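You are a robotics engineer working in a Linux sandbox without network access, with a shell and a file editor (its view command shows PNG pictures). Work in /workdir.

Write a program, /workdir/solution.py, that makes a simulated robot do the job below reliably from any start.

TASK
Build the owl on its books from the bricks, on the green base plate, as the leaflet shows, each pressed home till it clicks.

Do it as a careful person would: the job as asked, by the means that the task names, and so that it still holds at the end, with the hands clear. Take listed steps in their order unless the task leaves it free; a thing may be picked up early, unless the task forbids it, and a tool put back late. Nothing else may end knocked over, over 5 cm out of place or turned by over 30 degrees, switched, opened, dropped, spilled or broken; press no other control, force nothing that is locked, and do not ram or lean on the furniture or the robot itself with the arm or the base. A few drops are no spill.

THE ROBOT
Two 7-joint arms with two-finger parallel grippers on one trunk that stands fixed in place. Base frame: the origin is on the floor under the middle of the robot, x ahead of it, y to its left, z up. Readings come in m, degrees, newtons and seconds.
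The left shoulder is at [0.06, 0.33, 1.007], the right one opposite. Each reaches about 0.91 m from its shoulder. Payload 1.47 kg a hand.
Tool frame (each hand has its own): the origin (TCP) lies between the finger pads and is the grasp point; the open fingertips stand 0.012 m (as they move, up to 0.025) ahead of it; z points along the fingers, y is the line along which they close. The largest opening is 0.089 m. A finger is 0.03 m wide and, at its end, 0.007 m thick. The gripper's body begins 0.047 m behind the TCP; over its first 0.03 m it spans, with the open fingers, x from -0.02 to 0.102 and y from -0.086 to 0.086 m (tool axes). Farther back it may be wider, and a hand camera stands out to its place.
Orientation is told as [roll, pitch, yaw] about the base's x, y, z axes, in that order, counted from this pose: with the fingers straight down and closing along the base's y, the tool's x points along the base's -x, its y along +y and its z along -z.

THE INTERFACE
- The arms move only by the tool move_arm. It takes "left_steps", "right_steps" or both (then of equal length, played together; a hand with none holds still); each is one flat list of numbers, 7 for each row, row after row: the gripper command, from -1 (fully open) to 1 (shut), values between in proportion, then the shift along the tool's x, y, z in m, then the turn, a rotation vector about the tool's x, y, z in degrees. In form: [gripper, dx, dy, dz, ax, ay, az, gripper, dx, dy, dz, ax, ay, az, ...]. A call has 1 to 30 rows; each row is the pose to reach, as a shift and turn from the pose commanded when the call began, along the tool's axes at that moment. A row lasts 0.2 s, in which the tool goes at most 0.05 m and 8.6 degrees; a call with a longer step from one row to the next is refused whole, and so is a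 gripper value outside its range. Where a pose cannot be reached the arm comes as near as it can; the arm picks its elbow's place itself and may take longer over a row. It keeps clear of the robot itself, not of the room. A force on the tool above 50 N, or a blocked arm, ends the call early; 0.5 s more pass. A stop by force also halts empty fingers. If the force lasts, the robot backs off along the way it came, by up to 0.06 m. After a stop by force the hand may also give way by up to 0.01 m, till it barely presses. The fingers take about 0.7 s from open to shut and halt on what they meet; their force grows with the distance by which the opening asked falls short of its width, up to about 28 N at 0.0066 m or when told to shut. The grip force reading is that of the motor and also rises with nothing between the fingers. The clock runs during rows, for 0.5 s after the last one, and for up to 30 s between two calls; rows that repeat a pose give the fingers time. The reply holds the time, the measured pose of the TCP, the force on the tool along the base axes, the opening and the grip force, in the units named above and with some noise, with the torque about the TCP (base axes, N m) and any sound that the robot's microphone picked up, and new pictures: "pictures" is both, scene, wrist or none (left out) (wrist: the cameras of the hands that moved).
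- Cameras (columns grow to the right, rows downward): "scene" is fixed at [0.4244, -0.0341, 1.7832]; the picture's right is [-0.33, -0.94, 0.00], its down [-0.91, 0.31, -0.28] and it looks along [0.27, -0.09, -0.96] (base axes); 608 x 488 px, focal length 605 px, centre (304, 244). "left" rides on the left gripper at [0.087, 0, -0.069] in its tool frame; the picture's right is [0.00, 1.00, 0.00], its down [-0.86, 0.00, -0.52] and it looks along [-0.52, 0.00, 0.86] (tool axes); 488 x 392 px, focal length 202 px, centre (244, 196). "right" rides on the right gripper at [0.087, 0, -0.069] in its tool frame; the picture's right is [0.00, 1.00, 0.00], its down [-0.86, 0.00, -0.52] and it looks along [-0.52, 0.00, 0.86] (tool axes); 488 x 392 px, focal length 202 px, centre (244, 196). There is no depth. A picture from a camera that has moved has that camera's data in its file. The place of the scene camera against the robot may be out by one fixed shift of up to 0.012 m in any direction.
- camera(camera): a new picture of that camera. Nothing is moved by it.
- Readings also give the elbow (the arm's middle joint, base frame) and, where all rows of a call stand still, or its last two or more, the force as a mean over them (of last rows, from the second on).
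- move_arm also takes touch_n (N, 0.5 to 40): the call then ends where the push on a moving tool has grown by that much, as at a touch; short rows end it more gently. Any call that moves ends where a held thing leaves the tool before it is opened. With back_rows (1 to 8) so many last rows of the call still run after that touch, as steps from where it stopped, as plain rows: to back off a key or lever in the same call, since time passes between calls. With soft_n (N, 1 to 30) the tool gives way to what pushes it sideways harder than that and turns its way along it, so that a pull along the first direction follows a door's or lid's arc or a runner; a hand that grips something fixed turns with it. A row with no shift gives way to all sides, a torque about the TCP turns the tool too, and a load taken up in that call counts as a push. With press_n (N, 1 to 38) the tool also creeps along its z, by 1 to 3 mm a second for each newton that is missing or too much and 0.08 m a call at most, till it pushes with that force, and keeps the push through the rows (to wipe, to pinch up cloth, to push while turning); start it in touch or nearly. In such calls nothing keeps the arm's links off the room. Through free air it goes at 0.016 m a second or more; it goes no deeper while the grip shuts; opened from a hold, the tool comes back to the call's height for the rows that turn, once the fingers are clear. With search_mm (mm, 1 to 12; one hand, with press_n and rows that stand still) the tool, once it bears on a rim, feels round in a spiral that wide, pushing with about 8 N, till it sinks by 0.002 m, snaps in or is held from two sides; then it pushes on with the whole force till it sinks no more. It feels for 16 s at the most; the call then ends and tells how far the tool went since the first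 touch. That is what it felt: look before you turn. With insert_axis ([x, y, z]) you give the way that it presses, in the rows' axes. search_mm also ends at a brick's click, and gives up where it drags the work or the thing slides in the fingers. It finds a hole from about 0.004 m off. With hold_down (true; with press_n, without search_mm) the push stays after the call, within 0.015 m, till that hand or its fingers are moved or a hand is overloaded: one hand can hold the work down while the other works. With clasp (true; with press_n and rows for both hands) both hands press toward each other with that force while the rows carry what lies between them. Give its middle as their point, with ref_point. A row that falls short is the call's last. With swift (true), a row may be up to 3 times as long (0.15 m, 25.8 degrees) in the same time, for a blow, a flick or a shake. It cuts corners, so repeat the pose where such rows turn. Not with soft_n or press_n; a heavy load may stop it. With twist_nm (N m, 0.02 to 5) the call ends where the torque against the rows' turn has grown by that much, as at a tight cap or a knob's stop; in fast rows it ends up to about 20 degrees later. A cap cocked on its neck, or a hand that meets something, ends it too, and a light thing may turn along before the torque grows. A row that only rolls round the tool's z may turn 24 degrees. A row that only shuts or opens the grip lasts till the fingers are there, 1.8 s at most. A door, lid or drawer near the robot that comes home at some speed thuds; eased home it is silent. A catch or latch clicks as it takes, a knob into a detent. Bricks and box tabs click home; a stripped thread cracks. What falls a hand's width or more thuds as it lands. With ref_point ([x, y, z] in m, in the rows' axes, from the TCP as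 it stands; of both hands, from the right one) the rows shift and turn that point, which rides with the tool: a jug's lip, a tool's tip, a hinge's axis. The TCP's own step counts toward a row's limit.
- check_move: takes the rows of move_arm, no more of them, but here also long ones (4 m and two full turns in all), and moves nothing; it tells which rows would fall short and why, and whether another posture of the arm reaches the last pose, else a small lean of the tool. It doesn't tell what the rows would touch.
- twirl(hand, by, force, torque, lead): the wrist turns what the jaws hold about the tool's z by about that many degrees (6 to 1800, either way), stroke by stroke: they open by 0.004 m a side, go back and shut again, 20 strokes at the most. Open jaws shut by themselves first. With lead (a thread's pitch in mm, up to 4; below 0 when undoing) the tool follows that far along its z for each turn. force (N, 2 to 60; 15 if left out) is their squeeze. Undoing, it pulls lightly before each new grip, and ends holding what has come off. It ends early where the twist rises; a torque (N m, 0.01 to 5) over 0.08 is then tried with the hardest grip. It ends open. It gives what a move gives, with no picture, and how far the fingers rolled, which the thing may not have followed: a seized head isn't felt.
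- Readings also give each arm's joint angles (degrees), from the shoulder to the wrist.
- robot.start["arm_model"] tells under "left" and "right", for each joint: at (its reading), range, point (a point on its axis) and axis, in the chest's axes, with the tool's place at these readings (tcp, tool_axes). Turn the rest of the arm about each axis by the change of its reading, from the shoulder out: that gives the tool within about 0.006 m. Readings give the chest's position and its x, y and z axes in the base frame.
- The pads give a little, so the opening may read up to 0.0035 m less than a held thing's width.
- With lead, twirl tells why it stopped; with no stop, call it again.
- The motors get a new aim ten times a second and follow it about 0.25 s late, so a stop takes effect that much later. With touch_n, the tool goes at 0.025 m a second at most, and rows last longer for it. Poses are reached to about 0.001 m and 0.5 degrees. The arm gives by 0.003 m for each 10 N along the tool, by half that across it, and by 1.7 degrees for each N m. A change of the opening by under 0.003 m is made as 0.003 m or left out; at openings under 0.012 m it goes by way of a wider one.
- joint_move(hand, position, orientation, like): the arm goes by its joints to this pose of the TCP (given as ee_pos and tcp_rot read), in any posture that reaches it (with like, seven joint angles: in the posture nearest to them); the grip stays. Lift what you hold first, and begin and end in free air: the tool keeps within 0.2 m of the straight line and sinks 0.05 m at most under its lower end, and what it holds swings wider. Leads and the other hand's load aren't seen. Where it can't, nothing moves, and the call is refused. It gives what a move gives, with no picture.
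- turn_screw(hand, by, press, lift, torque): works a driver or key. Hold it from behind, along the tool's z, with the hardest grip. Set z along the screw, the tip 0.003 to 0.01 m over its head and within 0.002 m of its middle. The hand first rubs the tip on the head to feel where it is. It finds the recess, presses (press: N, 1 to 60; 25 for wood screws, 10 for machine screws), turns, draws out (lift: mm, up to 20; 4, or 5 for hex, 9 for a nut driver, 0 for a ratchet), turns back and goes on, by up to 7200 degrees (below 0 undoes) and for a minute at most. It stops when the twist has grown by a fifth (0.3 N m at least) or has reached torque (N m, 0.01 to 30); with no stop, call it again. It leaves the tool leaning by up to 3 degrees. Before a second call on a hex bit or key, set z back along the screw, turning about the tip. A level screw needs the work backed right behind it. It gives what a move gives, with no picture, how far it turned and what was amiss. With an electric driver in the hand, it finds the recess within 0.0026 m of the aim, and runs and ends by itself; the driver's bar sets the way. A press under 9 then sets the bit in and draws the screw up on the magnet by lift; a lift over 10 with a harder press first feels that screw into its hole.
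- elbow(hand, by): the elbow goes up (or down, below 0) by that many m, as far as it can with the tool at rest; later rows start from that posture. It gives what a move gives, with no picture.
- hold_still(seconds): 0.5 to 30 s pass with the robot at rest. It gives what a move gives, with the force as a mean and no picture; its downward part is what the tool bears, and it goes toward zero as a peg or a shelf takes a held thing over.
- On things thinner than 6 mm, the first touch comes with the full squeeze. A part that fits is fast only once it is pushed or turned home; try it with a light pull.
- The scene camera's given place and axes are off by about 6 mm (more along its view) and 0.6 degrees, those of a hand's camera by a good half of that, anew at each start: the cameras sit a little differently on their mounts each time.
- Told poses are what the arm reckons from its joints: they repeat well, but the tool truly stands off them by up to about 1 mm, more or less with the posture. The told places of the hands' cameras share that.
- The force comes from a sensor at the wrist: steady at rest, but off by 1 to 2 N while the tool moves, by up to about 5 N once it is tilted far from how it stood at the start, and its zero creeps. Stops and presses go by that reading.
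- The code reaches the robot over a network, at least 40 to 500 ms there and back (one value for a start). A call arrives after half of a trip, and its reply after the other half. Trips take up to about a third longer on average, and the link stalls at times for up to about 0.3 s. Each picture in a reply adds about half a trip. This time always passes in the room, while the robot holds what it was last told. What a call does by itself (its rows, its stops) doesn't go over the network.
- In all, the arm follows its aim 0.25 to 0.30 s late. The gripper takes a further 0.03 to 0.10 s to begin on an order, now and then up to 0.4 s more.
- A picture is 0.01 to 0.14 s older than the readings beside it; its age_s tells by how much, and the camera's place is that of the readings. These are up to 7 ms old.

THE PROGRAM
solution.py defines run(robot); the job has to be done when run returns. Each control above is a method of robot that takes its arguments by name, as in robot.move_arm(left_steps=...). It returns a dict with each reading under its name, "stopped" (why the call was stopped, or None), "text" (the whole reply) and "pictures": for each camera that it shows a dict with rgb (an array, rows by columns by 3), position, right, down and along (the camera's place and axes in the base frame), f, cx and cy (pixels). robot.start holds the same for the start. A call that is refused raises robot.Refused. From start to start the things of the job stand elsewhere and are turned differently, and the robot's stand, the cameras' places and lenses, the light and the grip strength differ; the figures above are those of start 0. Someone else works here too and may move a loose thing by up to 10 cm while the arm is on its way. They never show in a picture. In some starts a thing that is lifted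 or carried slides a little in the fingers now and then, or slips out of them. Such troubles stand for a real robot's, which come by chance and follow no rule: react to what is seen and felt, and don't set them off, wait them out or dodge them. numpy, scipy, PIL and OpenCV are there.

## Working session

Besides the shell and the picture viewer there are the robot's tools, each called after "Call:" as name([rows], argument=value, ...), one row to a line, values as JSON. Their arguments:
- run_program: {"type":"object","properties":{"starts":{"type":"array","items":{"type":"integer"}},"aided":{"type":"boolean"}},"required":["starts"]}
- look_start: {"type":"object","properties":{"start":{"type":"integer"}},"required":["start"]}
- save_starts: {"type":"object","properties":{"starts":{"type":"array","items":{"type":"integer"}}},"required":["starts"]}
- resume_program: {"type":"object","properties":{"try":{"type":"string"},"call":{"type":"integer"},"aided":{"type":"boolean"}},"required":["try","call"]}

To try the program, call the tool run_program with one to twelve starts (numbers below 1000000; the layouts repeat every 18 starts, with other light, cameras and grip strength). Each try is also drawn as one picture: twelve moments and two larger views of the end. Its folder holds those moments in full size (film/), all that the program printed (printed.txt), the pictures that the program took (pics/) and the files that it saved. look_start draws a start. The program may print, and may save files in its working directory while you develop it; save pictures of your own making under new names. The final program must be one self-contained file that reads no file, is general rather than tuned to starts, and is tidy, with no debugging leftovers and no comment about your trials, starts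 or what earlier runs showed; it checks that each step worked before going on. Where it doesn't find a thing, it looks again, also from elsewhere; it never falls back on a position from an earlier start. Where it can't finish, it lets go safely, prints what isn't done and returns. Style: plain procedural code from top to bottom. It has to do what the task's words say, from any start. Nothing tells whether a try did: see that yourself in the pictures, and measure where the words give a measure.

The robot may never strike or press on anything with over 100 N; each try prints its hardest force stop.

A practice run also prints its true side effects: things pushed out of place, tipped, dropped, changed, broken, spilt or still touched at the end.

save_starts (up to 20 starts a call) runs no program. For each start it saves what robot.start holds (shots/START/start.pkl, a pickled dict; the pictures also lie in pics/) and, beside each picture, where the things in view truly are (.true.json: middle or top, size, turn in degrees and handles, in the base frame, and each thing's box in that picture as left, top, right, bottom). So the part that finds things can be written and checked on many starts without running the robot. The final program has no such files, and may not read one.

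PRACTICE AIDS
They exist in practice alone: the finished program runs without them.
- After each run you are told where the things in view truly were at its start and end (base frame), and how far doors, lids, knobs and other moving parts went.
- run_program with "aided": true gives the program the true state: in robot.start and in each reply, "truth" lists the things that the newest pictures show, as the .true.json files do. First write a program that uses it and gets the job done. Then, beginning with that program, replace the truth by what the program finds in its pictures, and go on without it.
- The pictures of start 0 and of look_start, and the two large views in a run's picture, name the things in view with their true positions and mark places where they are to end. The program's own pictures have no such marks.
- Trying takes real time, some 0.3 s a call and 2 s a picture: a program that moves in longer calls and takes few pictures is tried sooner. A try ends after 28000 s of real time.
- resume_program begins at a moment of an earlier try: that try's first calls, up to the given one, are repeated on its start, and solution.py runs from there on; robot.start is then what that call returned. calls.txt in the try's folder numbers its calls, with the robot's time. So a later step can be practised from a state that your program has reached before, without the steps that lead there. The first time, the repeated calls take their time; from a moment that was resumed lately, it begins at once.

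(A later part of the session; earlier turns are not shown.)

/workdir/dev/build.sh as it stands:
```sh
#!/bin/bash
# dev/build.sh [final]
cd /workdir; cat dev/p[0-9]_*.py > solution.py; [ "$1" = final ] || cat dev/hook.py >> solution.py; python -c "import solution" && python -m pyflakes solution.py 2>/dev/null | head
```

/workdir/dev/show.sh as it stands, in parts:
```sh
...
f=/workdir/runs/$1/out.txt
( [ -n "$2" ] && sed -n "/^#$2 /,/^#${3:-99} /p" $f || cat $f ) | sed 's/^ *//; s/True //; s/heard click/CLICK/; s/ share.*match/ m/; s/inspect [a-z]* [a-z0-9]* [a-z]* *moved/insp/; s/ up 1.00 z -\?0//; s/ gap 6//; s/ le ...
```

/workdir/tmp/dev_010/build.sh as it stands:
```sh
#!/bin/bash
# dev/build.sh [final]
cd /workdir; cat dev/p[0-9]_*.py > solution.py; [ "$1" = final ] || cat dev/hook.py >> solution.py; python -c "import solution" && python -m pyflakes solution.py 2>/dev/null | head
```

```bash
cd /workdir && cat dev/p7_act.py
```

```text
# ---------------------------------------------------------------- looking around

class Unfinished(Exception):
    """The job can't go on."""


def view_pose(job, hand, point, away, swing=0, load=()):
    """A safe pose from which the hand's camera sees the point at about this distance, ahead of the fingers."""
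    for lean in range(12, 49, 6):
        axes = tool_axes(direction(point - SHOULDER[hand]) + swing, lean)
        tool = frame(point - axes @ (CAMERA_ON_TOOL + away * np.array([-0.24, 0, 0.97])), axes)
        bulk = np.vstack([hand_points(FULL_OPENING), np.reshape(load, (-1, 3))])
        tool = shift(z=max(lift_needed(job, apply(tool, bulk)), 0)) @ tool
        if stretch(hand, tool) < LONGEST_STRETCH:
            break
    return tool


def nearer_hand(point):
    return HANDS[int(point[1] < 0)]


def open_wide(job, hand):
    """Has the fingers open during the next move."""
    job.opening[hand] = FULL_OPENING


def overviews(job):
    """Views of the whole table: the scene camera's, then the hands' from high up."""
    yield make_view(snapshot(job, "scene"))
    for hand, y in product(HANDS, (0.15, -0.1)):
        go_to(job, hand, frame([0.45, y * SIDE[hand], 1.1], tool_axes(-15 * SIDE[hand], 35)))
        yield look(job, hand)


def find_workplace(job):
    """Finds the tray and the base plate roughly."""
    for hand in HANDS:
        park(job, hand)
    for view in overviews(job):
        for patch in green_patches(view, TABLE_HEIGHT)[:3]:
            tray, share = find_tray([view], frame(patch[:3, 3]), 0.13, range(-45, 46), 0.003)
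            if share > 0.25:
                job.tray, job.base, job.last_seen = tray, patch, patch[:3, 3]
                return
    raise Unfinished("the tray with the base plate wasn't found")


def survey(job):
    """Has both hands look the tray over, to set their cameras right and to find base plate, rim and parts."""
    views = []
    for hand in HANDS:
        shots = []
        for point, away in [(job.base[:3, 3], 0.24)] + [(apply(job.tray, [x, y * SIDE[hand], 0]), 0.28) for x, y in VIEWPOINTS]:
            go_to(job, hand, view_pose(job, hand, point, away))
            shots.append((snapshot(job, hand), tool_pose(job, hand)))
        job.correction[hand] = shift(*np.median([camera_correction(*shot) for shot in shots], axis=0))
        views.append([hand_view(picture, job.correction[hand], tool, FULL_OPENING) for picture, tool in shots])
    views = [view for pair in zip(*views) for view in pair]
    heights = [job.base[2, 3] for view in views[:2] if search_base(job, view)]
    if not heights:
        find_base_again(job, nearer_hand(job.base[:3, 3]))
    job.tray[2, 3] = job.base[2, 3] = np.mean(heights or job.base[2, 3])
    job.level_known = True
    job.base = job.base @ turn(z=180 * (job.base[0, 1] < 0))
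    job.tray, _ = find_tray(views, job.tray, 0.048, np.arange(-2.4, 2.5, 0.2), 0.0015)
    for view in views:
        scan(job, view, view["camera"][:3, 3], 0.28)


def feel_tray(job):
    """Has each hand touch the tray near the base plate, for its exact height."""
    heights = {}
    for hand in HANDS[::-1]:
        for spot in free_spots(job, hand, job.base)[:60:20]:
            job.opening[hand] = 0.02
            above = frame(spot + (tip_length(0.02) + 0.028) * UP, tool_axes(direction(spot - SHOULDER[hand])))
            met = go_to(job, hand, above) and feel_down(job, hand, 0.034, 2)
            height = tool_pose(job, hand)[2, 3] - tip_length(job.readings[hand + "_width"])
            if met and abs(height - spot[2]) < 0.004:
                heights[hand] = height
                break
    if heights:
        job.tray[2, 3] = job.base[2, 3] = np.mean(list(heights.values()))
        job.height_error.update({hand: job.tray[2, 3] - height for hand, height in heights.items()})


def find_base_again(job, hand, load=()):
    for away, swing in ((0.26, 0), (0.3, 50), (0.3, -50), (0.38, 0)):
        go_to(job, hand, view_pose(job, hand, job.base[:3, 3], away, swing, load), load)
        if search_base(job, look(job, hand)):
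            return
    raise Unfinished("the base plate wasn't found")


def spare_parts(job, kind):
    """The loose parts of a kind, those near the owl first."""
    return sorted((part for part in job.loose if part["kind"] == kind), key=lambda part: apart(part["pose"], job.base))


def look_for(job, kind, count):
    """Looks around, from where such a part was last seen outward, till so many of this kind have turned up."""
    job.lost.add(kind)
    near = job.last_seen
    points = [apply(job.tray, [x, y * side, 0]) for x, y in VIEWPOINTS + ((-0.05, 0.05), (0.05, 0.48)) for side in (1, -1)]
    points.sort(key=lambda point: np.linalg.norm(point - near))
    similar = sorted((part for part in job.loose if kind in part["votes"] and part["kind"] != kind),
                     key=lambda part: part["votes"][kind] / max(part["votes"].values()), reverse=True)
    stops = [(near, 0.24, swing) for swing in (0, 70, -70)] + [(part["pose"][:3, 3], 0.17, 0) for part in similar[:2]]
    for point, away, swing in stops + [(point, 0.25, swing) for swing in (35, -35) for point in points]:
        hand = nearer_hand(point)
        open_wide(job, hand)
        go_to(job, hand, view_pose(job, hand, np.append(point[:2], job.tray[2, 3]), away, swing))
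        view = look(job, hand)
        scan(job, view, view["camera"][:3, 3], 0.28)
        if len(spare_parts(job, kind)) >= count:
            return
    if not spare_parts(job, kind):
        raise Unfinished(f"no {kind} was found")


# ---------------------------------------------------------------- handling parts

def inspect(job, part, planner):
    """Looks at a part from close above; returns it as it lies now and the planner's plan for it, or two Nones."""
    plan = planner(part)
    middle = middle_of(part["kind"], part["pose"])
    hand = plan["hand"] if plan else nearer_hand(middle)
    tool = plan["poses"][0] @ inverse(plan["hold"]) if plan else view_pose(job, hand, middle + [0.05, 0, 0], 0.17)
    open_wide(job, hand)
    lift = max(lift_needed(job, apply(tool, hand_points(FULL_OPENING))), 0)
    wide = {"width": FULL_OPENING, "gap": 0.0}
    if plan and clearance(job, shift(z=0.03) @ tool, wide, obstacles(job, part["pose"])) > 0.004:
        lift = 0.03
    go_to(job, hand, shift(z=lift) @ tool)
    seen = [new for new in scan(job, look(job, hand), middle, 0.085) if new["kind"] == part["kind"] and distance(new, part) < 0.02]
    plan = planner(seen[0]) if seen else None
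    return (seen[0], plan) if plan else (None, None)


def holds(job, plan):
    return abs(job.readings[plan["hand"] + "_width"] - plan["width"]) < 0.003


def let_go(job, plan):
    set_opening(job, plan["hand"], max(plan["width"], job.readings[plan["hand"] + "_width"]) + 2 * plan["gap"])
    job.held = None
    rise(job, plan["hand"], 0.04)


def take_hold(job, kind, plan):
    """Closes the fingers on the part; tells whether they hold it. For a plate they first feel for the ground."""
    hand, tool = plan["hand"], plan["poses"][0] @ inverse(plan["hold"])
    opening = plan["width"] + 2 * plan["gap"]
    above = shift(z=0.028) @ tool
    job.opening[hand] = opening
    if apart(tool_pose(job, hand), above) > 0.02 or np.linalg.norm(turn_of(inverse(above) @ tool_pose(job, hand))) > 12:
        if not go_to(job, hand, above):
            return False
    glide(job, hand, above)
    settle(job, hand, above)
    growth = (tip_length(plan["width"]) - tip_length(opening)) * -tool[2, 2]
    on_ground = KINDS[kind][4] == PLATE and lies_flat(job, plan["poses"][0])
    if on_ground:
        met = feel_down(job, hand, 0.028 + growth + 0.005)
        landed = tool_pose(job, hand)[2, 3] + growth + (0.0004 if plan["by_studs"] else TIP_ROOM) - tool[2, 3]
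        tool = shift(z=landed) @ tool
        arrived = met and abs(landed) < 0.003
    else:
        feel_down(job, hand, 0.028, 4)
        arrived = tool_pose(job, hand)[2, 3] - tool[2, 3] < 0.003
    if arrived:
        settle(job, hand, tool, 2 * on_ground)
        set_opening(job, hand, 0.0)
    if not (arrived and holds(job, plan)):
        let_go(job, plan)
        return False
    error = (inverse(tool_pose(job, hand)) @ tool)[:3, 3]
    plan["hold"] = shift(error[0], 0, error[2]) @ plan["hold"]
    return True


def load_of(kind, plan):
    return apply(plan["hold"], model_of(kind)["outline"])


def check_hold(job, view, kind, plan):
    """Measures how the part sits in the fingers and notes it in the plan; tells whether it still sits level.

    A slide along the line of sight hardly shows, so a clear slide is taken to have gone straight down.
    """
    tool, pose = view["tool"], view["tool"] @ plan["hold"]
    middle = middle_of(kind, pose)
    sight = (middle - view["camera"][:3, 3]) @ tool[:3, :3]
    pivot = frame(middle, tool[:3, :3]) @ turn(y=direction(sight[::-2]))
    clues = clues_in(view)
    guesses = {}
    for angle in range(-30, 31, 6):
        tipped = pivot @ turn(y=angle) @ inverse(pivot) @ pose
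        score, _, place = agreement(view, clues, kind, tipped, 18)
        guesses[angle] = score * (1 - abs(angle) / 200), shift(*pivot[:3, 0] * (pivot[:3, 0] @ (place - middle))) @ tipped
    readings = []
    for start, tipping, doubt in ((pose, 0, 0), (guesses[0][1], 0, 0.03), (max(guesses.values(), key=lambda guess: guess[0])[1], 4, 0.06)):
        motion, match = fit(view, [(model_of(kind), start)], pivot, [3, 0.4, 0, 0, tipping, 0], rounds=8)
        level = np.linalg.norm(turn_of(inverse(pose) @ motion @ start)) < 6
        if level != bool(tipping):
            readings.append((match - doubt, level, motion @ start))
    _, level, seen = max(readings, key=lambda reading: reading[0])
    if KINDS[kind][1:3] == ("round", 2):
        seen = fit(view, [(model_of(kind), seen)], seen, [0, 0, 0, 0, 0, 5])[0] @ seen
    slid = pivot[:3, 0] @ (middle_of(kind, seen) - middle)
    if abs(slid) > CLEAR_SLIDE:
        seen = shift(*slid * (UP / pivot[2, 0] - pivot[:3, 0])) @ seen
        plan["unsure along"] = pivot[:3, 2] / pivot[2, 2]
    plan["hold"] = inverse(tool) @ seen
    return level


def set_down(job, plan, pose):
    """Lowers the held part to pose till it rests, and lets go."""
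    hand = plan["hand"]
    feel_down(job, hand, tool_pose(job, hand)[2, 3] - (pose @ inverse(plan["hold"]))[2, 3] + 0.006)
    let_go(job, plan)


def carry_aside(job, kind, plan, pose):
    """Carries the held part to pose on the tray and leaves it there."""
    if holds(job, plan):
        go_to(job, plan["hand"], shift(z=0.03) @ pose @ inverse(plan["hold"]), load_of(kind, plan))
    if holds(job, plan):
        set_down(job, plan, pose)
        job.loose.append({"kind": kind, "pose": pose, "votes": {kind: 0.5}})
    else:
        note_loss(job, kind, plan["hand"])


def note_loss(job, kind, hand):
    job.lost.add(kind)
    job.held, job.last_seen = None, tool_pose(job, hand)[:3, 3]
    open_wide(job, hand)


def fetch(job, part, planner):
    """Picks a part up as the planner has it; returns the plan, or None if the hand stays empty."""
    job.last_seen = part["pose"][:3, 3]
    part, plan = inspect(job, part, planner)
    if plan is None:
        return None
    if not take_hold(job, part["kind"], plan):
        job.misses.append(plan["poses"][0] @ inverse(plan["hold"]))
        job.lost.add(part["kind"])
        return None
    job.held, job.misses = (part["kind"], plan), []
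    job.loose = [known for known in job.loose if known is not part]
    return plan


def sight_seat(job, view, kind, seat, plan, least_match):
    """Measures where the owl stands, by the parts around the seat; tells whether it is about where it was."""
    view = without(view, [(model_of(kind), view["tool"] @ plan["hold"])])
    earlier = job.base
    motion, match = fit(view, owl_items(job, view, seat[2, 3] - 0.03), job.base @ seat, [3, 3, 0, 0, 0, 2], 8)
    job.base = motion @ job.base
    if match > least_match and green_overlap(job, view) > 0.75:
        return True
    job.base = earlier
    return False


def studs_under(job, kind, seat):
    """The places of the studs that go into a part on its seat."""
    studs = np.vstack([apply(pose, model_of(name)["studs"]) for name, pose in standing_parts(job)])
    return studs[np.all(np.abs(apply(inverse(seat), studs)) < np.append(half_size(kind), MM), axis=1)]


def land(job, seat, plan, goal):
    """Lowers the held part onto the studs, a little away from its neighbours; tells whether it came down to them."""
    hand = plan["hand"]
    beside = [pose[0, 3] for _, pose in job.built if abs(pose[2, 3] - seat[2, 3]) < MM]
    away = job.base[:3, 0] * (np.sign(seat[0, 3] - beside[0]) if beside else 0)
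    target = goal @ inverse(plan["hold"])
    for margin in (0.0025, 0.0055):
        high, low = (shift(*margin * away + height * UP) @ target for height in (0.028, 0.009))
        glide(job, hand, high)
        if not glide(job, hand, low, 0.005, touch_n=3):
            settle(job, hand, low)
            met = feel_down(job, hand, 0.012, 2)
            excess = tool_pose(job, hand)[2, 3] - target[2, 3] - 0.0038
            if met and abs(excess) < 0.005 and holds(job, plan):
                plan["hold"] = inverse(target) @ shift(*-excess * plan.pop("unsure along", np.zeros(3))) @ goal
                return True
        rise(job, hand, high[2, 3] - tool_pose(job, hand)[2, 3])
    return False


def press_in(job, hand, target, radius, limit):
    """Stirs the held part lightly till the studs catch it, then pushes ever harder; tells whether it went down."""
    start = tool_pose(job, hand)
    way = complex(*(target - start)[:2, 3])
    rows = np.arange(1, 26)
    stir = way * np.minimum(rows / 4, 1) + radius * np.sin(np.pi * rows / 25) * np.exp(2j * np.pi * rows / 7)
    push(job, hand, min(limit / 3, 4), [shift(point.real, point.imag) @ start for point in stir])
    for share in (0.55, 0.8, 1.0, 1.0):
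        if (tool_pose(job, hand) - target)[2, 3] > (-0.002 if job.unclicked else NEARLY_HOME):
            push(job, hand, share * limit, [tool_pose(job, hand)] * 6, soft_n=1)
    down = (tool_pose(job, hand) - target)[2, 3] < NEARLY_HOME
    ease_off(job, hand)
    return down or not job.unclicked


def ease_off(job, hand):
    push(job, hand, 2.5, [tool_pose(job, hand)] * 8, soft_n=1)


def put_aside(job, kind, plan):
    """Leaves the held part on a free spot of the tray, or else where it came from."""
    hand, origin = plan["hand"], plan["poses"][0]
    spots = free_spots(job, hand, tool_pose(job, hand))
    pose = plan_put_down(job, kind, hand, plan, lean_of(origin @ inverse(plan["hold"])), spots)
    carry_aside(job, kind, plan, origin if pose is None else pose)


def hover(job, kind, seat, plan, aim):
    """Carries the held part to just above its seat and measures both; tells whether all is ready for landing."""
    hand = plan["hand"]
    for least_match in (0.15, 0.08, 0.08):
        above = shift(z=0.03) @ job.base @ aim @ inverse(plan["hold"])
        back = shift(*-0.03 * tool_axes(heading_of(above))[:, 0]) @ above
        if not (go_to(job, hand, back if reaches(hand, back) else above, load_of(kind, plan)) and holds(job, plan)):
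            return False
        view = look(job, hand)
        if not check_hold(job, view, kind, plan):
            return False
        if sight_seat(job, view, kind, seat, plan, least_match):
            return True
        find_base_again(job, hand, load_of(kind, plan))
    raise Unfinished("the owl doesn't look as it should")


def seat_part(job, kind, seat, plan):
    """Carries the held part to its seat, presses it in and lets go; tells whether it was left there."""
    hand = plan["hand"]
    aim = inverse(job.base) @ plan["poses"][1]
    studs = len(studs_under(job, kind, seat))
    if hover(job, kind, seat, plan, aim):
        job.unclicked += 1
        if land(job, seat, plan, job.base @ aim):
            target = job.base @ aim @ inverse(plan["hold"])
            tries = ((0.003, 6), (0.0045, 10), (0.006, 14))[:3 if studs < 6 else 2]
            if any(press_in(job, hand, target, radius, min(force + 3 * studs, 24)) for radius, force in tries) or studs >= 6:
                job.base = shift(*(tool_pose(job, hand) - target)[:2, 3]) @ job.base
                let_go(job, plan)
                return True
            rise(job, hand, 0.025)
        job.unclicked = max(job.unclicked - 1, 0)
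    put_aside(job, kind, plan)
    return False


def press_from_above(job, kind, seat, inmost=False):
    """Presses with the shut fingers on a part's studs, those over the studs that bear it, till all has clicked.

    With inmost it takes only those next to the owl's middle. It stops if the owl gives way.
    Returns how far the part then stands above its seat; that is infinite if the fingers didn't get at it.
    """
    bearing = studs_under(job, kind, seat)[:, :2]
    studs = np.array([stud for stud in apply(seat, model_of(kind)["studs"])
                      if np.linalg.norm(bearing - stud[:2], axis=1).min() < MM])
    if inmost:
        studs = studs[np.abs(studs[:, 0]) < np.abs(studs[:, 0]).min() + MM]
    spot = job.base @ frame(studs.mean(axis=0) + (STUD_HEIGHT + MM) * UP)
    plan = plan_press(job, spot)
    if plan is None:
        return np.inf
    hand, home, height = plan["hand"], shift(z=-MM) @ spot @ inverse(plan["hold"]), np.inf
    job.opening[hand] = 0.0
    if go_to(job, hand, shift(z=0.016) @ home) and feel_down(job, hand, 0.019, 2):
        first = tool_pose(job, hand)
        height = first[2, 3] - home[2, 3]
        for number, share in enumerate((0.3, 0.55, 0.8, 1.0, 1.0)):
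            if (job.unclicked or number == 0) and -0.0012 < height < 0.0065 and apart(tool_pose(job, hand), first) < 0.003:
                push(job, hand, share * min(10 + 5 * len(bearing), 38), [tool_pose(job, hand)] * 7, soft_n=1)
                height = tool_pose(job, hand)[2, 3] - home[2, 3]
    rise(job, hand, 0.03)
    return height


def press_home(job):
    """Presses on the newest parts till none is left unclicked; tells whether the very newest is down on its seat."""
    if job.unclicked and press_from_above(job, *job.built[-1]) > NEARLY_HOME and job.unclicked:
        return False
    for kind, seat in job.built[:-4:-1] * 2:
        if job.unclicked:
            press_from_above(job, kind, seat, inmost=True)
    return True


def take_back(job, plan):
    """Takes the newest part, which only rests on the studs, off the owl again."""
    kind, seat = job.built.pop()
    job.unclicked -= 1
    plan["poses"][0] = shift(z=STUD_HEIGHT) @ frame((job.base @ seat)[:3, 3], plan["poses"][1][:3, :3])
    take_hold(job, kind, plan)
    put_aside(job, kind, plan)


def press_last_three(job):
    """Gives the newest parts one more press, where no later part will bear down on them."""
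    for kind, seat in job.built[-3:]:
        press_from_above(job, kind, seat)
    press_home(job)


def add_part(job, kind, seat):
    """Finds a part of this kind and builds it in, trying again in other ways where a step fails."""
    for attempt in range(14):
        if job.built and apart(job.site, job.base) > 0.025:
            arrange_site(job)
        count = [name for name, _ in leaflet_seats()[len(job.built):]].count(kind) if kind in job.lost else 1
        if len(spare_parts(job, kind)) < count:
            look_for(job, kind, count)
        part = spare_parts(job, kind)[0]
        plan = fetch(job, part, lambda seen: plan_move(job, seen, seat, attempt > 4))
        if plan is None and attempt > 2:
            neighbours = [known for known in job.loose if 0.02 < distance(known, part) < 0.08]
            move_aside(job, sorted(neighbours, key=lambda known: distance(known, part))[:1])
        elif plan and not plan["seats"]:
            carry_aside(job, kind, plan, plan["poses"][1])
        elif plan and seat_part(job, kind, seat, plan):
            job.built.append((kind, seat))
            if press_home(job):
                return
            take_back(job, plan)
    raise Unfinished(f"the {kind} couldn't be brought to its seat")


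def move_aside(job, parts):
    for part in parts:
        plan = fetch(job, known_as(job, part) or part, lambda seen: plan_shuffle(job, seen))
        if plan:
            carry_aside(job, part["kind"], plan, plan["poses"][1])


def arrange_site(job):
    """Draws the base plate into the reach of both arms, and clears away parts that the owl would hem in."""
    site = best_site(job)
    if site is not job.base:
        job.base_way = line(job.base, site, 0.02)
        move_aside(job, in_the_way(job, job.base_way))
        job.base_way = []
        draw_base(job, site)
    move_aside(job, [part for part in job.loose if gets_hemmed_in(job, part)])
    job.site = job.base


def draw_base(job, site):
    kind, seat = job.built[-1]
    hand = nearer_hand(job.base[:3, 3])
    open_wide(job, hand)
    find_base_again(job, hand)
    plan = plan_base_move(job, site)
    if plan and take_hold(job, kind, plan):
        hand = plan["hand"]
        rise(job, hand, 0.002)
        glide(job, hand, shift(z=0.002) @ plan["poses"][1] @ inverse(plan["hold"]), 0.005, touch_n=8)
        job.base = shift(*(tool_pose(job, hand) @ plan["hold"] - plan["poses"][1])[:2, 3]) @ site
        set_down(job, plan, job.base @ seat)
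        open_wide(job, hand)
        find_base_again(job, hand)


def run(robot):
    job = SimpleNamespace(
        robot=robot, readings=robot.start, working=None, held=None, misses=[],
        opening=dict.fromkeys(HANDS, FULL_OPENING), correction=dict.fromkeys(HANDS, np.eye(4)),
        height_error=dict.fromkeys(HANDS, 0.0), tray=shift(1.5, 0, TABLE_HEIGHT), level_known=False,
        base=None, site=np.eye(4), base_way=[], built=[], unclicked=0, loose=[], lost=set(), last_seen=None)
    seats = leaflet_seats()
    try:
        find_workplace(job)
        survey(job)
        feel_tray(job)
        for kind, seat in seats:
            add_part(job, kind, seat)
            if kind in ("brown slope", "brown round brick") and job.built[-2][0] == kind:
                press_last_three(job)
        print("Not finished: all parts are on, but not every click was heard." if job.unclicked else "The owl is built.")
    except (Unfinished, robot.Refused) as trouble:
        print(f"Not finished: {trouble}. Still to go on: {', '.join(kind for kind, _ in seats[len(job.built):])}.")
        if job.held:
            put_aside(job, *job.held)
    for hand in HANDS:
        park(job, hand)
```

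```bash
cd /workdir && cat dev/p5_find.py
```

```text
# ---------------------------------------------------------------- finding the base plate, the tray and the parts

def colour_maps(view):
    """For each colour, how much each pixel looks like it, from -1 to 1; white can only be ruled out."""
    lightness = view["rgb"].min(axis=2) * view["clear"]
    white = np.median(view["rgb"][lightness >= np.percentile(lightness, 85)], axis=0)
    hue, saturation, value = cv2.split(cv2.cvtColor(view["rgb"] / np.maximum(white, 1), cv2.COLOR_RGB2HSV))
    vivid = np.clip((saturation - 0.2) / 0.15, -1, 1)
    maps = {"white": -np.maximum(vivid, 0)}
    for colour, (middle, width, weakest, strongest) in COLOURS.items():
        chroma = saturation * value
        tests = [vivid, (width - np.abs(wrap(hue - middle))) / 4, (chroma - weakest) / 0.1, (strongest - chroma) / 0.1]
        maps[colour] = np.maximum(np.min(tests, axis=0), -1)
    return {colour: likeness * view["clear"] for colour, likeness in maps.items()}


def green_patches(view, z):
    """Where the base plate may lie, the likeliest place first."""
    green = cv2.morphologyEx(np.uint8(colour_maps(view)["green"] > 0), cv2.MORPH_CLOSE, np.ones((3, 3), np.uint8))
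    patches = []
    for contour in cv2.findContours(green, cv2.RETR_EXTERNAL, cv2.CHAIN_APPROX_NONE)[0]:
        outline = np.float32(on_level(view, contour[:, 0], z + PLATE)[:, :2])
        middle, (length, width), angle = cv2.minAreaRect(outline)
        if min(length, width) > 0.03 and 0.2 < middle[0] < 1.0 and abs(middle[1]) < 0.7:
            misfit = abs(max(length, width) - 8 * PITCH) + abs(min(length, width) - 6 * PITCH)
            misfit += 0.1 * (middle[0] - cv2.contourArea(outline) / (length * width))
            patches.append((misfit, shift(*middle, z) @ turn(z=angle + 90 * (width > length))))
    return [pose for _, pose in sorted(patches, key=lambda patch: patch[0])]


def find_tray(views, guess, reach, angles, cell):
    """The pose near guess at which most edges in the views lie along the tray's rim, and the share that do."""
    counts = np.rint((TRAY_HALF + reach + 0.004) / cell).astype(int)
    grid = np.dstack([*np.mgrid[-counts[0]:counts[0] + 1, -counts[1]:counts[1] + 1] * cell,
                      np.full(2 * counts + 1, RIM_HEIGHT / 2)])
    border = int(round(reach / cell))
    outside = np.abs(grid[border:-border, border:-border, :2]) - TRAY_HALF
    pattern = np.float32(np.where(outside[..., 1] > outside[..., 0], 1, -1) * np.exp(-(outside.max(axis=2) / 0.004) ** 2))
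    scores = []
    for angle in angles:
        edges, seen = 0, 0.5
        for view in views:
            pixels = np.float32(project(view, apply(guess @ turn(z=angle), grid)))
            clear = ~grown(cv2.remap(view["clear"], pixels, None, cv2.INTER_NEAREST) == 0, 2)
            edges += edge_field(cv2.remap(view["tones"], pixels, None, cv2.INTER_LINEAR), 1500 * cell)[..., 0] * clear
            seen += clear
        _, score, _, (column, row) = cv2.minMaxLoc(cv2.matchTemplate(np.float32(edges / seen), pattern, cv2.TM_CCORR))
        scores.append((score / np.abs(pattern).sum(), angle, (row - border) * cell, (column - border) * cell))
    score, angle, x, y = max(scores)
    return guess @ turn(z=angle) @ shift(x, y), score


def standing_parts(job):
    return [("base plate", np.eye(4))] + job.built


def floor_under(job, points):
    """How high the table, the tray, its rim or the owl reach under these points."""
    outside = (np.abs(apply(inverse(job.tray), points)[..., :2]) - TRAY_HALF).max(axis=-1)
    heights = np.select([outside > 0, outside > -RIM_WIDTH], [-TRAY_FLOOR, RIM_HEIGHT], 0.0)
    for kind, seat in standing_parts(job):
        over = np.all(np.abs(apply(inverse(job.base @ seat), points)[..., :2]) < half_size(kind), axis=-1)
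        heights = np.where(over, seat[2, 3] + KINDS[kind][4] + STUD_HEIGHT, heights)
    return job.tray[2, 3] + heights


def middle_of(kind, pose):
    return apply(pose, [0, 0, KINDS[kind][4] / 2])


def laid_down(job, kind, turned, point):
    """The pose of a part that is turned like this and rests with its middle over the point."""
    x, y, _ = point - middle_of(kind, turned)
    return shift(x, y, floor_under(job, point) - apply(turned, model_of(kind)["outline"])[:, 2].min()) @ turned


@lru_cache(maxsize=None)
def attitudes(kind, fallen):
    """The ways in which a part may be turned as it stands, or as it lies after a fall, in groups that are tried apart."""
    _, shape, nx, ny, height = KINDS[kind]
    rests = [(turn(), symmetry(kind))]
    if fallen and shape == "slope":
        rests = [(rest, 360) for rest in (turn(x=90), turn(x=-90), turn(y=-90), turn(y=135))]
    elif fallen:
        rests = [(turn(x=180), symmetry(kind))] + [(turn(x=90), 360), (turn(y=90), 360)][:(height > PLATE) * (1 + (nx != ny))]
    span = 90 if shape == "slope" and not fallen else 180
    return [[turn(z=yaw) @ rest for yaw in range(first, min(first + span, period), 15)]
            for rest, period in rests for first in range(0, period, span)]


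def clues_in(view):
    """For each colour, the layers that agreement() slides a part over."""
    field = edge_field(view["tones"], 3) * view["clear"][..., None]
    return {colour: np.float32(np.dstack([field, view["clear"], likeness])) for colour, likeness in colour_maps(view).items()}


def agreement(view, clues, kind, pose, reach):
    """Slides a part over the picture; returns how much edges and colour speak for it, per pixel too, and where."""
    items = [(model_of(kind), pose)]
    box = window(view, items, 4)
    edges, body = sketch(view, items, box)
    ring = grown(body > 0, 4) & ~grown(body > 0, 1) & (KINDS[kind][0] != "white")
    pattern = np.dstack([edges, -0.3 * (edges ** 2).sum(axis=2), 0.6 * (body - ring)])
    score, pixels = slide(clues[KINDS[kind][0]], pattern, box, reach)
    middle = middle_of(kind, pose)
    return score, score / max(np.sum(body + ring), 1), on_level(view, project(view, middle) + pixels, middle[2])


def best_pose(job, view, clues, kind, choices, point, reach):
    """The score and the pose of the best of these ways to turn a part near a point."""
    results = [agreement(view, clues, kind, laid_down(job, kind, turned, point), reach) for turned in choices]
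    best = int(np.argmax([score for score, _, _ in results]))
    return results[best][0], laid_down(job, kind, choices[best], results[best][2])


def inner_agreement(view, clues, kind, pose):
    """How alike the edges within a part's outline, mostly those of its studs, are in drawing and picture."""
    items = [(model_of(kind), pose)]
    box = window(view, items, 4)
    edges, body = sketch(view, items, box)
    inside = ~grown(body < 1, 2) & (crop(view["clear"], box) > 0)
    drawn, seen = edges[inside], crop(clues["white"], box)[inside, :2]
    return max(np.sum(drawn * seen), 0) / (np.linalg.norm(drawn) * np.linalg.norm(seen) + 1)


def fitted(view, clues, kind, pose, spreads):
    """The part of this kind that suits the picture best near this pose."""
    motion, match = fit(view, [(model_of(kind), pose)], frame(middle_of(kind, pose)), spreads, zoom=3)
    pose = motion @ pose
    score, share, _ = agreement(view, clues, kind, pose, 0)
    merit = max(score, 1) * max(0.4 + match, 0.01) * (0.2 + inner_agreement(view, clues, kind, pose))
    return {"kind": kind, "pose": pose, "share": share, "match": match, "merit": merit}


def lying_flat(job, view, clues, kind, pose):
    choices = [turn(z=yaw) @ frame(axes=pose[:3, :3]) for yaw in range(-9, 10, 3)]
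    _, pose = best_pose(job, view, clues, kind, choices, middle_of(kind, pose), 6)
    return fitted(view, clues, kind, pose, [4, 4, 0, 0, 0, 15])


def sunk(job, kind, pose):
    """How deep a part at this pose would stand in what is under it."""
    points = apply(pose, solid_points(kind))
    return np.max(floor_under(job, points) - points[:, 2])


def doubtful(job, part):
    return part.get("match", 1) < GOOD_MATCH or sunk(job, part["kind"], part["pose"]) > 0.003


def perched(job, view, clues, kind, pose):
    """The best reading of a part that may rest on an edge, level or tilted."""
    middle = middle_of(kind, pose)
    tilts = [(0, 0)] + [(size * np.cos(way), size * np.sin(way)) for size in (11, 24) for way in np.arange(8) * np.pi / 4]
    guesses = []
    for tilt, yaw in product(tilts, range(-18, 19, 9)):
        guess = laid_down(job, kind, turn(*tilt) @ turn(z=yaw) @ frame(axes=pose[:3, :3]), middle)
        guess = shift(z=np.clip(sunk(job, kind, guess), -0.013, 0.013)) @ guess
        score, _, place = agreement(view, clues, kind, guess, 14)
        guesses.append((score, shift(*place - middle_of(kind, guess)) @ guess))
    guesses.sort(key=lambda guess: -guess[0])
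    return max((fitted(view, clues, kind, guess, [4, 4, 1.5, 6, 6, 15]) for _, guess in guesses[:3]),
               key=lambda part: part["merit"])


def identify(job, view, clues, pixel, colours, reach):
    """The parts of these colours that may explain the picture around a pixel, the best first."""
    levels = [0.008] + [seat[2, 3] + KINDS[kind][4] + 0.012 for kind, seat in job.built[-1:] if job.lost]
    kinds = [kind for kind in KINDS if KINDS[kind][0] in colours]
    parts = []
    for level, fallen in product(levels, (False, True)):
        point = on_level(view, pixel, job.tray[2, 3] + level)
        if level > 0.008 and point[2] - floor_under(job, point) > 0.035:
            continue
        guesses = [(*best_pose(job, view, clues, kind, choices, point, reach), kind)
                   for kind in kinds if kind in job.lost or not fallen for choices in attitudes(kind, fallen)]
        guesses.sort(key=lambda guess: -guess[0])
        for score, pose, kind in guesses[:6]:
            if score >= min(0.7 * guesses[0][0], guesses[0][0]):
                parts.append(lying_flat(job, view, clues, kind, pose))
                parts[-1]["merit"] *= 0.9 if fallen else 1
    parts.sort(key=lambda part: -part["merit"])
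    if doubtful(job, parts[0]):
        for part in parts[:2]:
            parts.append(perched(job, view, clues, part["kind"], part["pose"]))
            parts[-1]["merit"] *= 0.85
    return sorted(parts, key=lambda part: -part["merit"])


def believable(job, part):
    on_table = abs(apply(inverse(job.tray), middle_of(part["kind"], part["pose"]))[0]) < TRAY_HALF[0] + 0.03
    return on_table and part["match"] > 0.2 and part["share"] > (0.06 if KINDS[part["kind"]][0] == "white" else 0.4)


def owl_items(job, view, above=-1.0):
    """The base plate and the parts on it that reach higher than above, in the order for drawing."""
    parts = [(kind, job.base @ seat) for kind, seat in standing_parts(job) if seat[2, 3] + KINDS[kind][4] > above]
    parts.sort(key=lambda part: (round((inverse(job.base) @ part[1])[2, 3], 4), -apart(part[1], view["camera"])))
    return [(model_of(kind), pose) for kind, pose in parts]


def green_showing(view, items, box):
    """Where in box the first item, the base plate, shows from under the others."""
    labels = draw(view, items, box, 1)
    return (labels > 0) & (labels <= len(items[0][0]["shades"]))


def green_overlap(job, view):
    """How well the green in a view agrees with where the base plate is thought to be, from 0 to 1."""
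    items = owl_items(job, view)
    box = window(view, items[:1], 15)
    clear = crop(view["clear"], box) > 0
    expected, seen = green_showing(view, items, box) & clear, crop(colour_maps(view)["green"] > 0, box)
    return (expected & grown(seen, 2)).sum() / ((expected | seen & ~grown(expected, 2)).sum() + 1)


def search_base(job, view):
    """Looks for the base plate, with all that stands on it, anywhere in a view; tells whether it is there."""
    earlier = job.base
    clues = np.dstack([edge_field(view["tones"], 3) * view["clear"][..., None], colour_maps(view)["green"]])
    heights = [0] if job.level_known else np.arange(-0.04, 0.041, 0.004)
    stages = (([turn(z=yaw) for yaw in range(-90, 90, 6)], 60), ([shift(z=height) for height in heights], 30),
              ([turn(z=yaw) for yaw in range(-9, 10)], 15))
    for patch in green_patches(view, earlier[2, 3])[:2]:
        job.base = frame(patch[:3, 3], earlier[:3, :3])
        for changes, reach in stages:
            results = []
            for guess in [job.base @ change for change in changes]:
                job.base = guess
                items = owl_items(job, view)
                box = window(view, items[:1], 3)
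                pattern = np.dstack([sketch(view, items, box)[0], green_showing(view, items, box)])
                score, pixels = slide(np.float32(clues), np.float32(pattern), box, reach)
                place = on_level(view, project(view, job.base[:3, 3]) + pixels, job.base[2, 3])
                results.append((score, frame(place, job.base[:3, :3])))
            job.base = max(results, key=lambda result: result[0])[1]
        motion, match = fit(view, owl_items(job, view), job.base, [5, 5, 0 if job.level_known else 15, 0, 0, 5], rounds=12)
        job.base = motion @ job.base
        if match > 0.2 and green_overlap(job, view) > 0.75:
            return True
    job.base = earlier
    return False


def in_sight(view, part):
    """The share of a part's corners that the view shows."""
    pixels = np.rint(project(view, apply(part["pose"], model_of(part["kind"])["points"]))).astype(int) + 1
    clear = np.pad(view["clear"], 1)
    return clear[pixels[:, 1].clip(0, clear.shape[0] - 1), pixels[:, 0].clip(0, clear.shape[1] - 1)].mean()


def distance(part, neighbour):
    return np.linalg.norm(middle_of(part["kind"], part["pose"]) - middle_of(neighbour["kind"], neighbour["pose"]))


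def known_as(job, part):
    return next((known for known in job.loose if distance(part, known) < 0.02), None)


def voted(job, parts):
    """Chooses among the readings of one part, with a say for the earlier views of it."""
    earlier = (known_as(job, parts[0]) or {}).get("votes", {})
    votes = {part["kind"]: (part["merit"] / parts[0]["merit"]) ** 2 + 0.6 * earlier.get(part["kind"], 0)
             for part in parts[::-1]}
    return dict(max(parts, key=lambda part: votes[part["kind"]]), votes=votes)


def without_owl(job, view):
    """The view with the owl marked as not clear, but for patches that have the colour of a lost part instead of its own."""
    items, maps = owl_items(job, view), colour_maps(view)
    labels = draw(view, items, (0, 0, *view["clear"].shape[::-1]), 1)
    own = np.array([""] + [model["colour"] for model, _ in items for _ in model["shades"]])
    hidden = grown(labels > 0, 2)
    for colour in {KINDS[kind][0] for kind in job.lost}:
        strange = (maps[colour] >= 0.3 * (colour != "white")) & (own != colour)[labels] & (labels > 0)
        hidden &= ~grown(~grown(~strange, 3), 9)
    return dict(view, clear=view["clear"] * ~hidden)


def scan(job, view, around, radius):
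    """Brings the list of loose parts up to date with what a view shows within radius of a point."""
    view = without_owl(job, view)
    maps, clues = colour_maps(view), clues_in(view)
    ground = on_level(view, np.dstack(np.indices(view["clear"].shape)[::-1]), job.tray[2, 3] + RIM_HEIGHT / 2)
    size = apply(view["to_camera"], ground)[..., 2] / view["f"]
    outside = np.abs(apply(inverse(job.tray), ground)[..., :2]) - TRAY_HALF
    todo = np.all(outside < (0.022, 0.11), axis=2) & (view["clear"] > 0)
    wanted = np.linalg.norm(ground[..., :2] - around[:2], axis=2) < radius + 0.01
    marks = np.max([maps[colour] for colour in COLOURS if colour != "green"], axis=0) > 0.3
    marks = cv2.morphologyEx(np.uint8(marks), cv2.MORPH_OPEN, np.ones((3, 3)))
    marks = cv2.morphologyEx(marks, cv2.MORPH_CLOSE, np.ones((3, 3))) > 0
    found = []
    for white in (False, True):
        if white:
            spots = cv2.morphologyEx(cv2.blur(view["tones"].mean(axis=2), (2, 2)), cv2.MORPH_BLACKHAT, np.ones((9, 9)))
            marks = todo & ~grown(marks | (maps["green"] > 0), 3) & (np.abs(outside.max(axis=2)) > 0.007) & (spots > 12)
            marks = cv2.morphologyEx(np.uint8(marks), cv2.MORPH_CLOSE, np.ones((15, 15))) > 0
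        while True:
            depth = cv2.distanceTransform(np.pad(np.uint8(marks & todo), 1), cv2.DIST_L2, 3)[1:-1, 1:-1] * size
            seed = np.unravel_index(np.argmax(depth * wanted), depth.shape)
            if depth[seed] * wanted[seed] < 0.0045:
                break
            labels = cv2.connectedComponents(np.uint8(depth > 0))[1]
            blob = (labels == labels[seed]) & (np.linalg.norm(ground - ground[seed], axis=2) < 0.055)
            shares = {colour: (maps[colour][blob] > 0).mean() for colour in COLOURS if colour != "green"}
            colours = ["white"] if white else [c for c in shares if shares[c] >= 0.4 * max(shares.values())]
            parts = identify(job, view, clues, np.argwhere(blob).mean(axis=0)[::-1], colours, int(0.025 / size[seed]))
            if believable(job, parts[0]):
                found.append(voted(job, parts))
                body = silhouette(view, [(model_of(found[-1]["kind"]), found[-1]["pose"])])
                todo[grown(body, 3)] = False
                for clue in clues.values():
                    clue[body] = 0
            if todo[seed]:
                todo[blob] = False
    found = [part for part in found if in_sight(view, part) == 1 or in_sight(view, part) > 0.7 and not known_as(job, part)]
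    kept = [part for part in job.loose if apart(part["pose"], frame(around)) > radius or in_sight(view, part) < 1]
    job.loose = found + [part for part in kept if all(distance(part, new) > 0.02 for new in found)]
    return found
```

```bash
cd /workdir && for s in 8 18 30 14 20 21 24; do echo == $s; f=runs/011_start$s/out.txt; n=$(grep -n DROP $f | tail -1 | cut -d: -f1); grep -c DROP $f; tail -n +$n $f | head -34 | sed 's/^ *//; s/ call [0-9]*$//; s/inspect [a-z]* [a-z0-9]* [a-z]* */insp /; s/seats //' | tr '\n' '|' | cut -c1-1100; echo; done; cat tmp/v.py tmp/d.py
```

```text
== 8
1
DROP [54.5 -0.6 76.3]|GOTO FAIL right [ 0.3 -0.9 -7. 0.2 0.2 -0.1] [9.4, 41.5, 21.4, 84.1, -16.3, 57.7, -57.8] 67 0.558|PUT_ASIDE |CARRY_ASIDE |NOTE_LOSS |LOOK_FOR |pic 16|pic 17|insp moved 2.7 up 0.89 z 11 share 0.65 match 0.28 right lean -0 tw 57 w 31 gap 6 cost 0.6/0.7 False at [0.632, -0.178]|take True 31.6 [-0. 0.3 0. ] 0.3|CARRY_ASIDE |pic 18|insp None None|LOOK_FOR |pic 19|pic 20|insp None None|MOVE_ASIDE 0|LOOK_FOR |pic 21|pic 22|insp None None|MOVE_ASIDE 0|LOOK_FOR |pic 23|pic 24|insp None None|MOVE_ASIDE 0|LOOK_FOR |pic 25|pic 26|insp None None|MOVE_ASIDE 0|LOOK_FOR |

== 18
2
DROP [166.9 169.4 69.2]|GOTO FAIL right [-116.1 169.5 -0.2 0.1 -0.3 -11.8] [-16.7, 21.8, 25.9, 119.9, -14.3, 41.5, -23.9] 2 0.508|PUT_ASIDE |CARRY_ASIDE |NOTE_LOSS |LOOK_FOR |pic 17|pic 18|insp moved 2.1 up -1.00 z 22 share 0.64 match 0.32 right lean -22 tw 44 w 31 gap 6 cost 3.9/4.1 False at [0.582, -0.406]|take True 31.6 [-0. -0.7 -0. ] -0.6|CARRY_ASIDE |pic 19|insp None None|pic 20|insp None None|MOVE_ASIDE 1|pic 21|insp moved 0.5 up 1.00 z 0 share 0.10 match 0.33 right lean 0 tw 22 w 31 gap 6 cost 0.6/0.6 False at [0.548, -0.342]|take True 31.6 [-0. 0.1 0. ] -1.0|CARRY_ASIDE |pic 22|insp None None|MOVE_ASIDE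 0|pic 23|insp None None|MOVE_ASIDE 0|pic 24|insp None None|MOVE_ASIDE 0|pic 25|insp None None|MOVE_ASIDE 0|pic 26|insp None None|

== 30
1
DROP [-31.1 -0.8 130.1]|GOTO FAIL right [-0.5 0.8 0.4 0.1 0.4 -0.1] [25.0, 18.7, 12.9, 110.2, -5.6, 51.5, 62.5] -59 0.473|PUT_ASIDE |CARRY_ASIDE |NOTE_LOSS |LOOK_FOR |pic 25|pic 26|insp None None|pic 27|insp None None|LOOK_FOR |pic 28|pic 29|insp None None|MOVE_ASIDE 1|pic 30|insp moved 0.2 up 1.00 z 0 share 0.68 match 0.47 right lean 0 tw 3 w 31 gap 6 cost 0.0/0.0 False at [0.534, -0.184]|take True 31.6 [-0. -0.1 0. ] -0.2|CARRY_ASIDE |LOOK_FOR |pic 31|pic 32|insp None None|MOVE_ASIDE 1|pic 33|insp moved 0.3 up 1.00 z 0 share 0.68 match 0.44 right lean 0 tw 5 w 31 gap 6 cost 0.0/0.0 False at [0.543, -0.2]|take True 31.6 [-0. 0.1 0. ] 0.1|CARRY_ASIDE |LOOK_FOR |pic 34|pic 35|pic 36|pic 37|

== 14
1
DROP [30.5 -0.1 87.6]|GOTO FAIL right [-0.4 -0.3 12.5 -0.1 -0. 0.1] [32.1, 24.2, 6.0, 109.6, -3.5, 46.5, 8.3] -6 0.475|PUT_ASIDE |CARRY_ASIDE |NOTE_LOSS |LOOK_FOR |jm|pic 16|pic 17|insp None None|pic 18|insp None None|pic 19|insp None None|MOVE_ASIDE 0|pic 20|insp moved 1.9 up 0.94 z 8 share 0.70 match 0.30 left lean -8 tw 6 w 25 gap 2 cost 11.9/13.2 False at [0.516, -0.054]|take FAIL 31.7 [ -6.1 0.5 -40.9] 0.1|MOVE_ASIDE 0|pic 21|insp None None|MOVE_ASIDE 0|LOOK_FOR |pic 22|pic 23|pic 24|pic 25|pic 26|pic 27|pic 28|insp moved 5.3 up 0.93 z 10 share 0.64 match 0.22 right lean 8 tw 29 w 25 gap 2 cost 12.4/13.6 False at [0.508, -0.061]|take FAIL 32.9 [ 5.8 0.4 -42.6] 0.0|MOVE_ASIDE 0|pic 29|

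== 20
2
DROP [-0.3 -7.9 95.4]|GOTO FAIL left [-0.6 0.1 5.5 0. -0.1 -0.3] [35.8, 49.8, -2.2, 62.1, -5.2, 72.3, 123.2] 122 0.612|PUT_ASIDE |CARRY_ASIDE |NOTE_LOSS |LOOK_FOR |jm|pic 25|pic 26|insp moved 2.9 up 0.93 z 12 share 0.67 match 0.22 right lean 8 tw -4 w 9 gap 2 cost 12.4/12.4 False at [0.693, -0.002]|take FAIL 16.0 [ 7. -0.2 -42.9] -0.5|pic 27|insp moved 2.2 up 0.90 z 10 share 0.69 match 0.23 right lean -0 tw -12 w 9 gap 2 cost 9.2/13.4 False at [0.692, -0.003]|take FAIL 15.7 [ -0.4 0.1 -49.4] -0.5|pic 28|insp None None|MOVE_ASIDE 0|pic 29|insp None None|MOVE_ASIDE 0|pic 30|insp None None|MOVE_ASIDE 0|pic 31|insp None None|MOVE_ASIDE 0|pic 32|insp None None|MOVE_ASIDE 0|pic 33|insp None None|MOVE_ASIDE 0|pic 34|insp None None|

== 21
2
DROP [-30.4 0.3 111.4]|GOTO FAIL right [-0.1 -0.2 -0.1 -0. 0.3 0.1] [16.2, 32.1, 26.4, 94.1, -16.6, 57.5, 59.9] -49 0.528|PUT_ASIDE |CARRY_ASIDE |NOTE_LOSS |LOOK_FOR |pic 31|pic 32|jm|pic 33|insp None None|LOOK_FOR |pic 34|pic 35|insp None None|pic 36|insp None None|MOVE_ASIDE 0|pic 37|insp None None|MOVE_ASIDE 0|pic 38|insp None None|MOVE_ASIDE 0|pic 39|insp None None|MOVE_ASIDE 0|pic 40|insp None None|MOVE_ASIDE 0|pic 41|insp None None|MOVE_ASIDE 0|pic 42|

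== 24
5
DROP [-53.9 12.4 157.7]|GOTO FAIL right [ 10.8 -12.2 -7.6 -0.1 0. -19.2] [35.8, 28.1, -4.3, 88.6, 2.2, 63.4, 9.6] -30 0.529|PUT_ASIDE |CARRY_ASIDE |NOTE_LOSS |LOOK_FOR |pic 48|pic 49|pic 50|pic 51|pic 52|jm|pic 53|pic 54|pic 55|pic 56|pic 57|pic 58|pic 59|pic 60|pic 61|pic 62|pic 63|pic 64|pic 65|pic 66|pic 67|pic 68|pic 69|pic 70|pic 71|insp 1.8 up 1.00 z 0 share 0.67 match 0.34 left lean 0 tw 93 w 31 gap 6 cost 0.9/1.3 True at [0.744, 0.278]|take True 31.6 [ 0. -0.7 0. ] 0.5|pic 72|

import sys; sys.path.insert(0,'dev'); from util import *
from PIL import Image
ims=[]
for a in sys.argv[1:]:
    run,idx=a.split(':'); L=getlog(run)
    for i in idx.split(','):
        im=cv2.resize(L[int(i)]['pic']['rgb'].astype('u1'),(488,392)); cv2.putText(im,run[9:]+':'+i,(5,385),0,0.6,(255,0,255),2); ims.append(im)
while len(ims)%3: ims.append(ims[0]*0)
Image.fromarray(np.vstack([np.hstack(ims[i:i+3]) for i in range(0,len(ims),3)])).save('tmp/m.png')
import sys; sys.path.insert(0,'dev'); from util import *
load(globals()); g=globals()
_i=identify; ims=[]
def identify(job,view,*a):
    r=_i(job,view,*a)
    if distance(r[0],p)<0.03:
        print('  ',' ; '.join(f"{q['kind'][-9:]} z{(q['pose']-job.tray)[2,3]*1e3:.0f} up{q['pose'][2,2]:.3f} m{q['match']:.2f} sh{q['share']:.2f} M{q['merit']:.0f}" for q in r[:4])); ims.append(overlay(g,view,[(model_of(r[0]['kind']),r[0]['pose'])],size=300))
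        if len(r)>1 and 'yel' in r[0]['kind']: ims.append(overlay(g,view,[(model_of(r[1]['kind']),r[1]['pose'])],size=300))
    return r
for a in sys.argv[1:]:
    run,idx=a.split(':'); L=getlog(run)
    for i in map(int,idx.split(',')):
        job,v=jobview(g,L[i]); p=min(job.loose,key=lambda p:apart(p['pose'],v['tool'])); print(run,i,p['kind'],(np.abs(apply(inverse(job.tray),p['pose'][:3,3])[:2])-TRAY_HALF)*1e3)
        scan(job,v,middle_of(p['kind'],p['pose']),0.05)
from PIL import Image; Image.fromarray(np.hstack(ims[:4])).save('tmp/m.png')
```

```bash
cd /workdir && python tmp/v.py 011_start8:17,18 011_start18:18,19 011_start30:26 011_start14:20 011_start20:26 011_start21:35 011_start24:48
```

```text
(no output)
```

View /workdir/tmp/m.png

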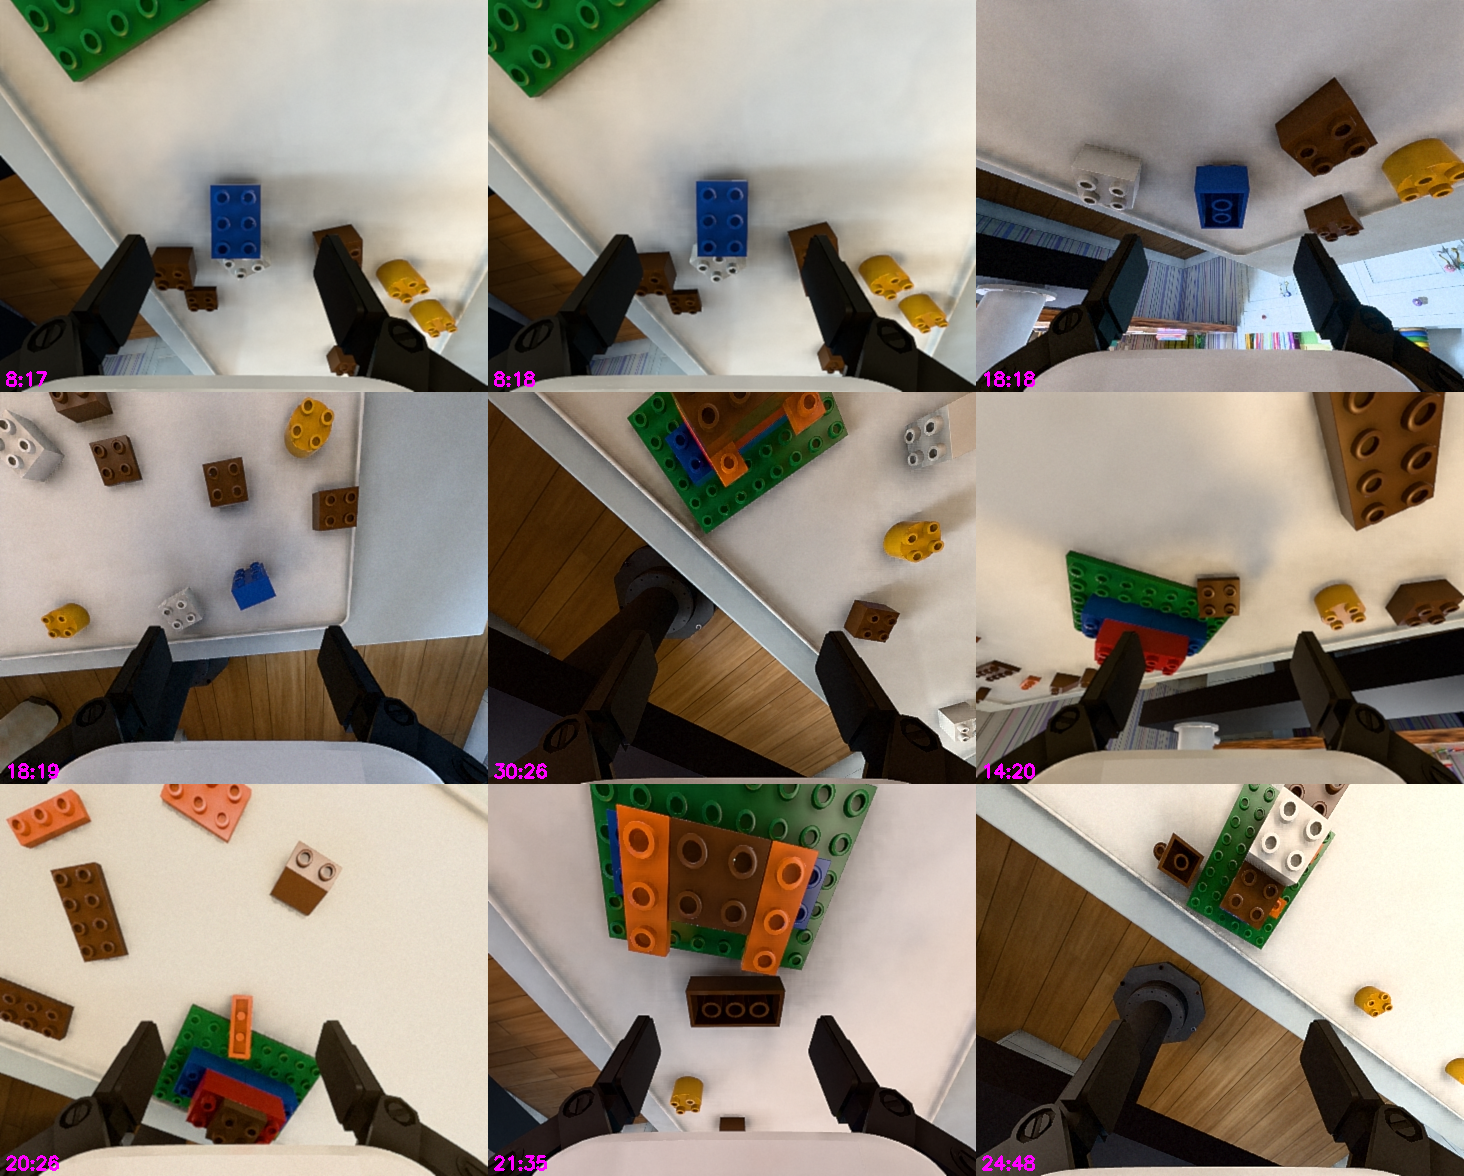

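```bash
cd /workdir; sed -i 's/^DROPS=6/DROPS=0/' dev/hook.py && dev/build.sh; grep -n "^DROPS" solution.py
```

```text
1788:DROPS=0
```

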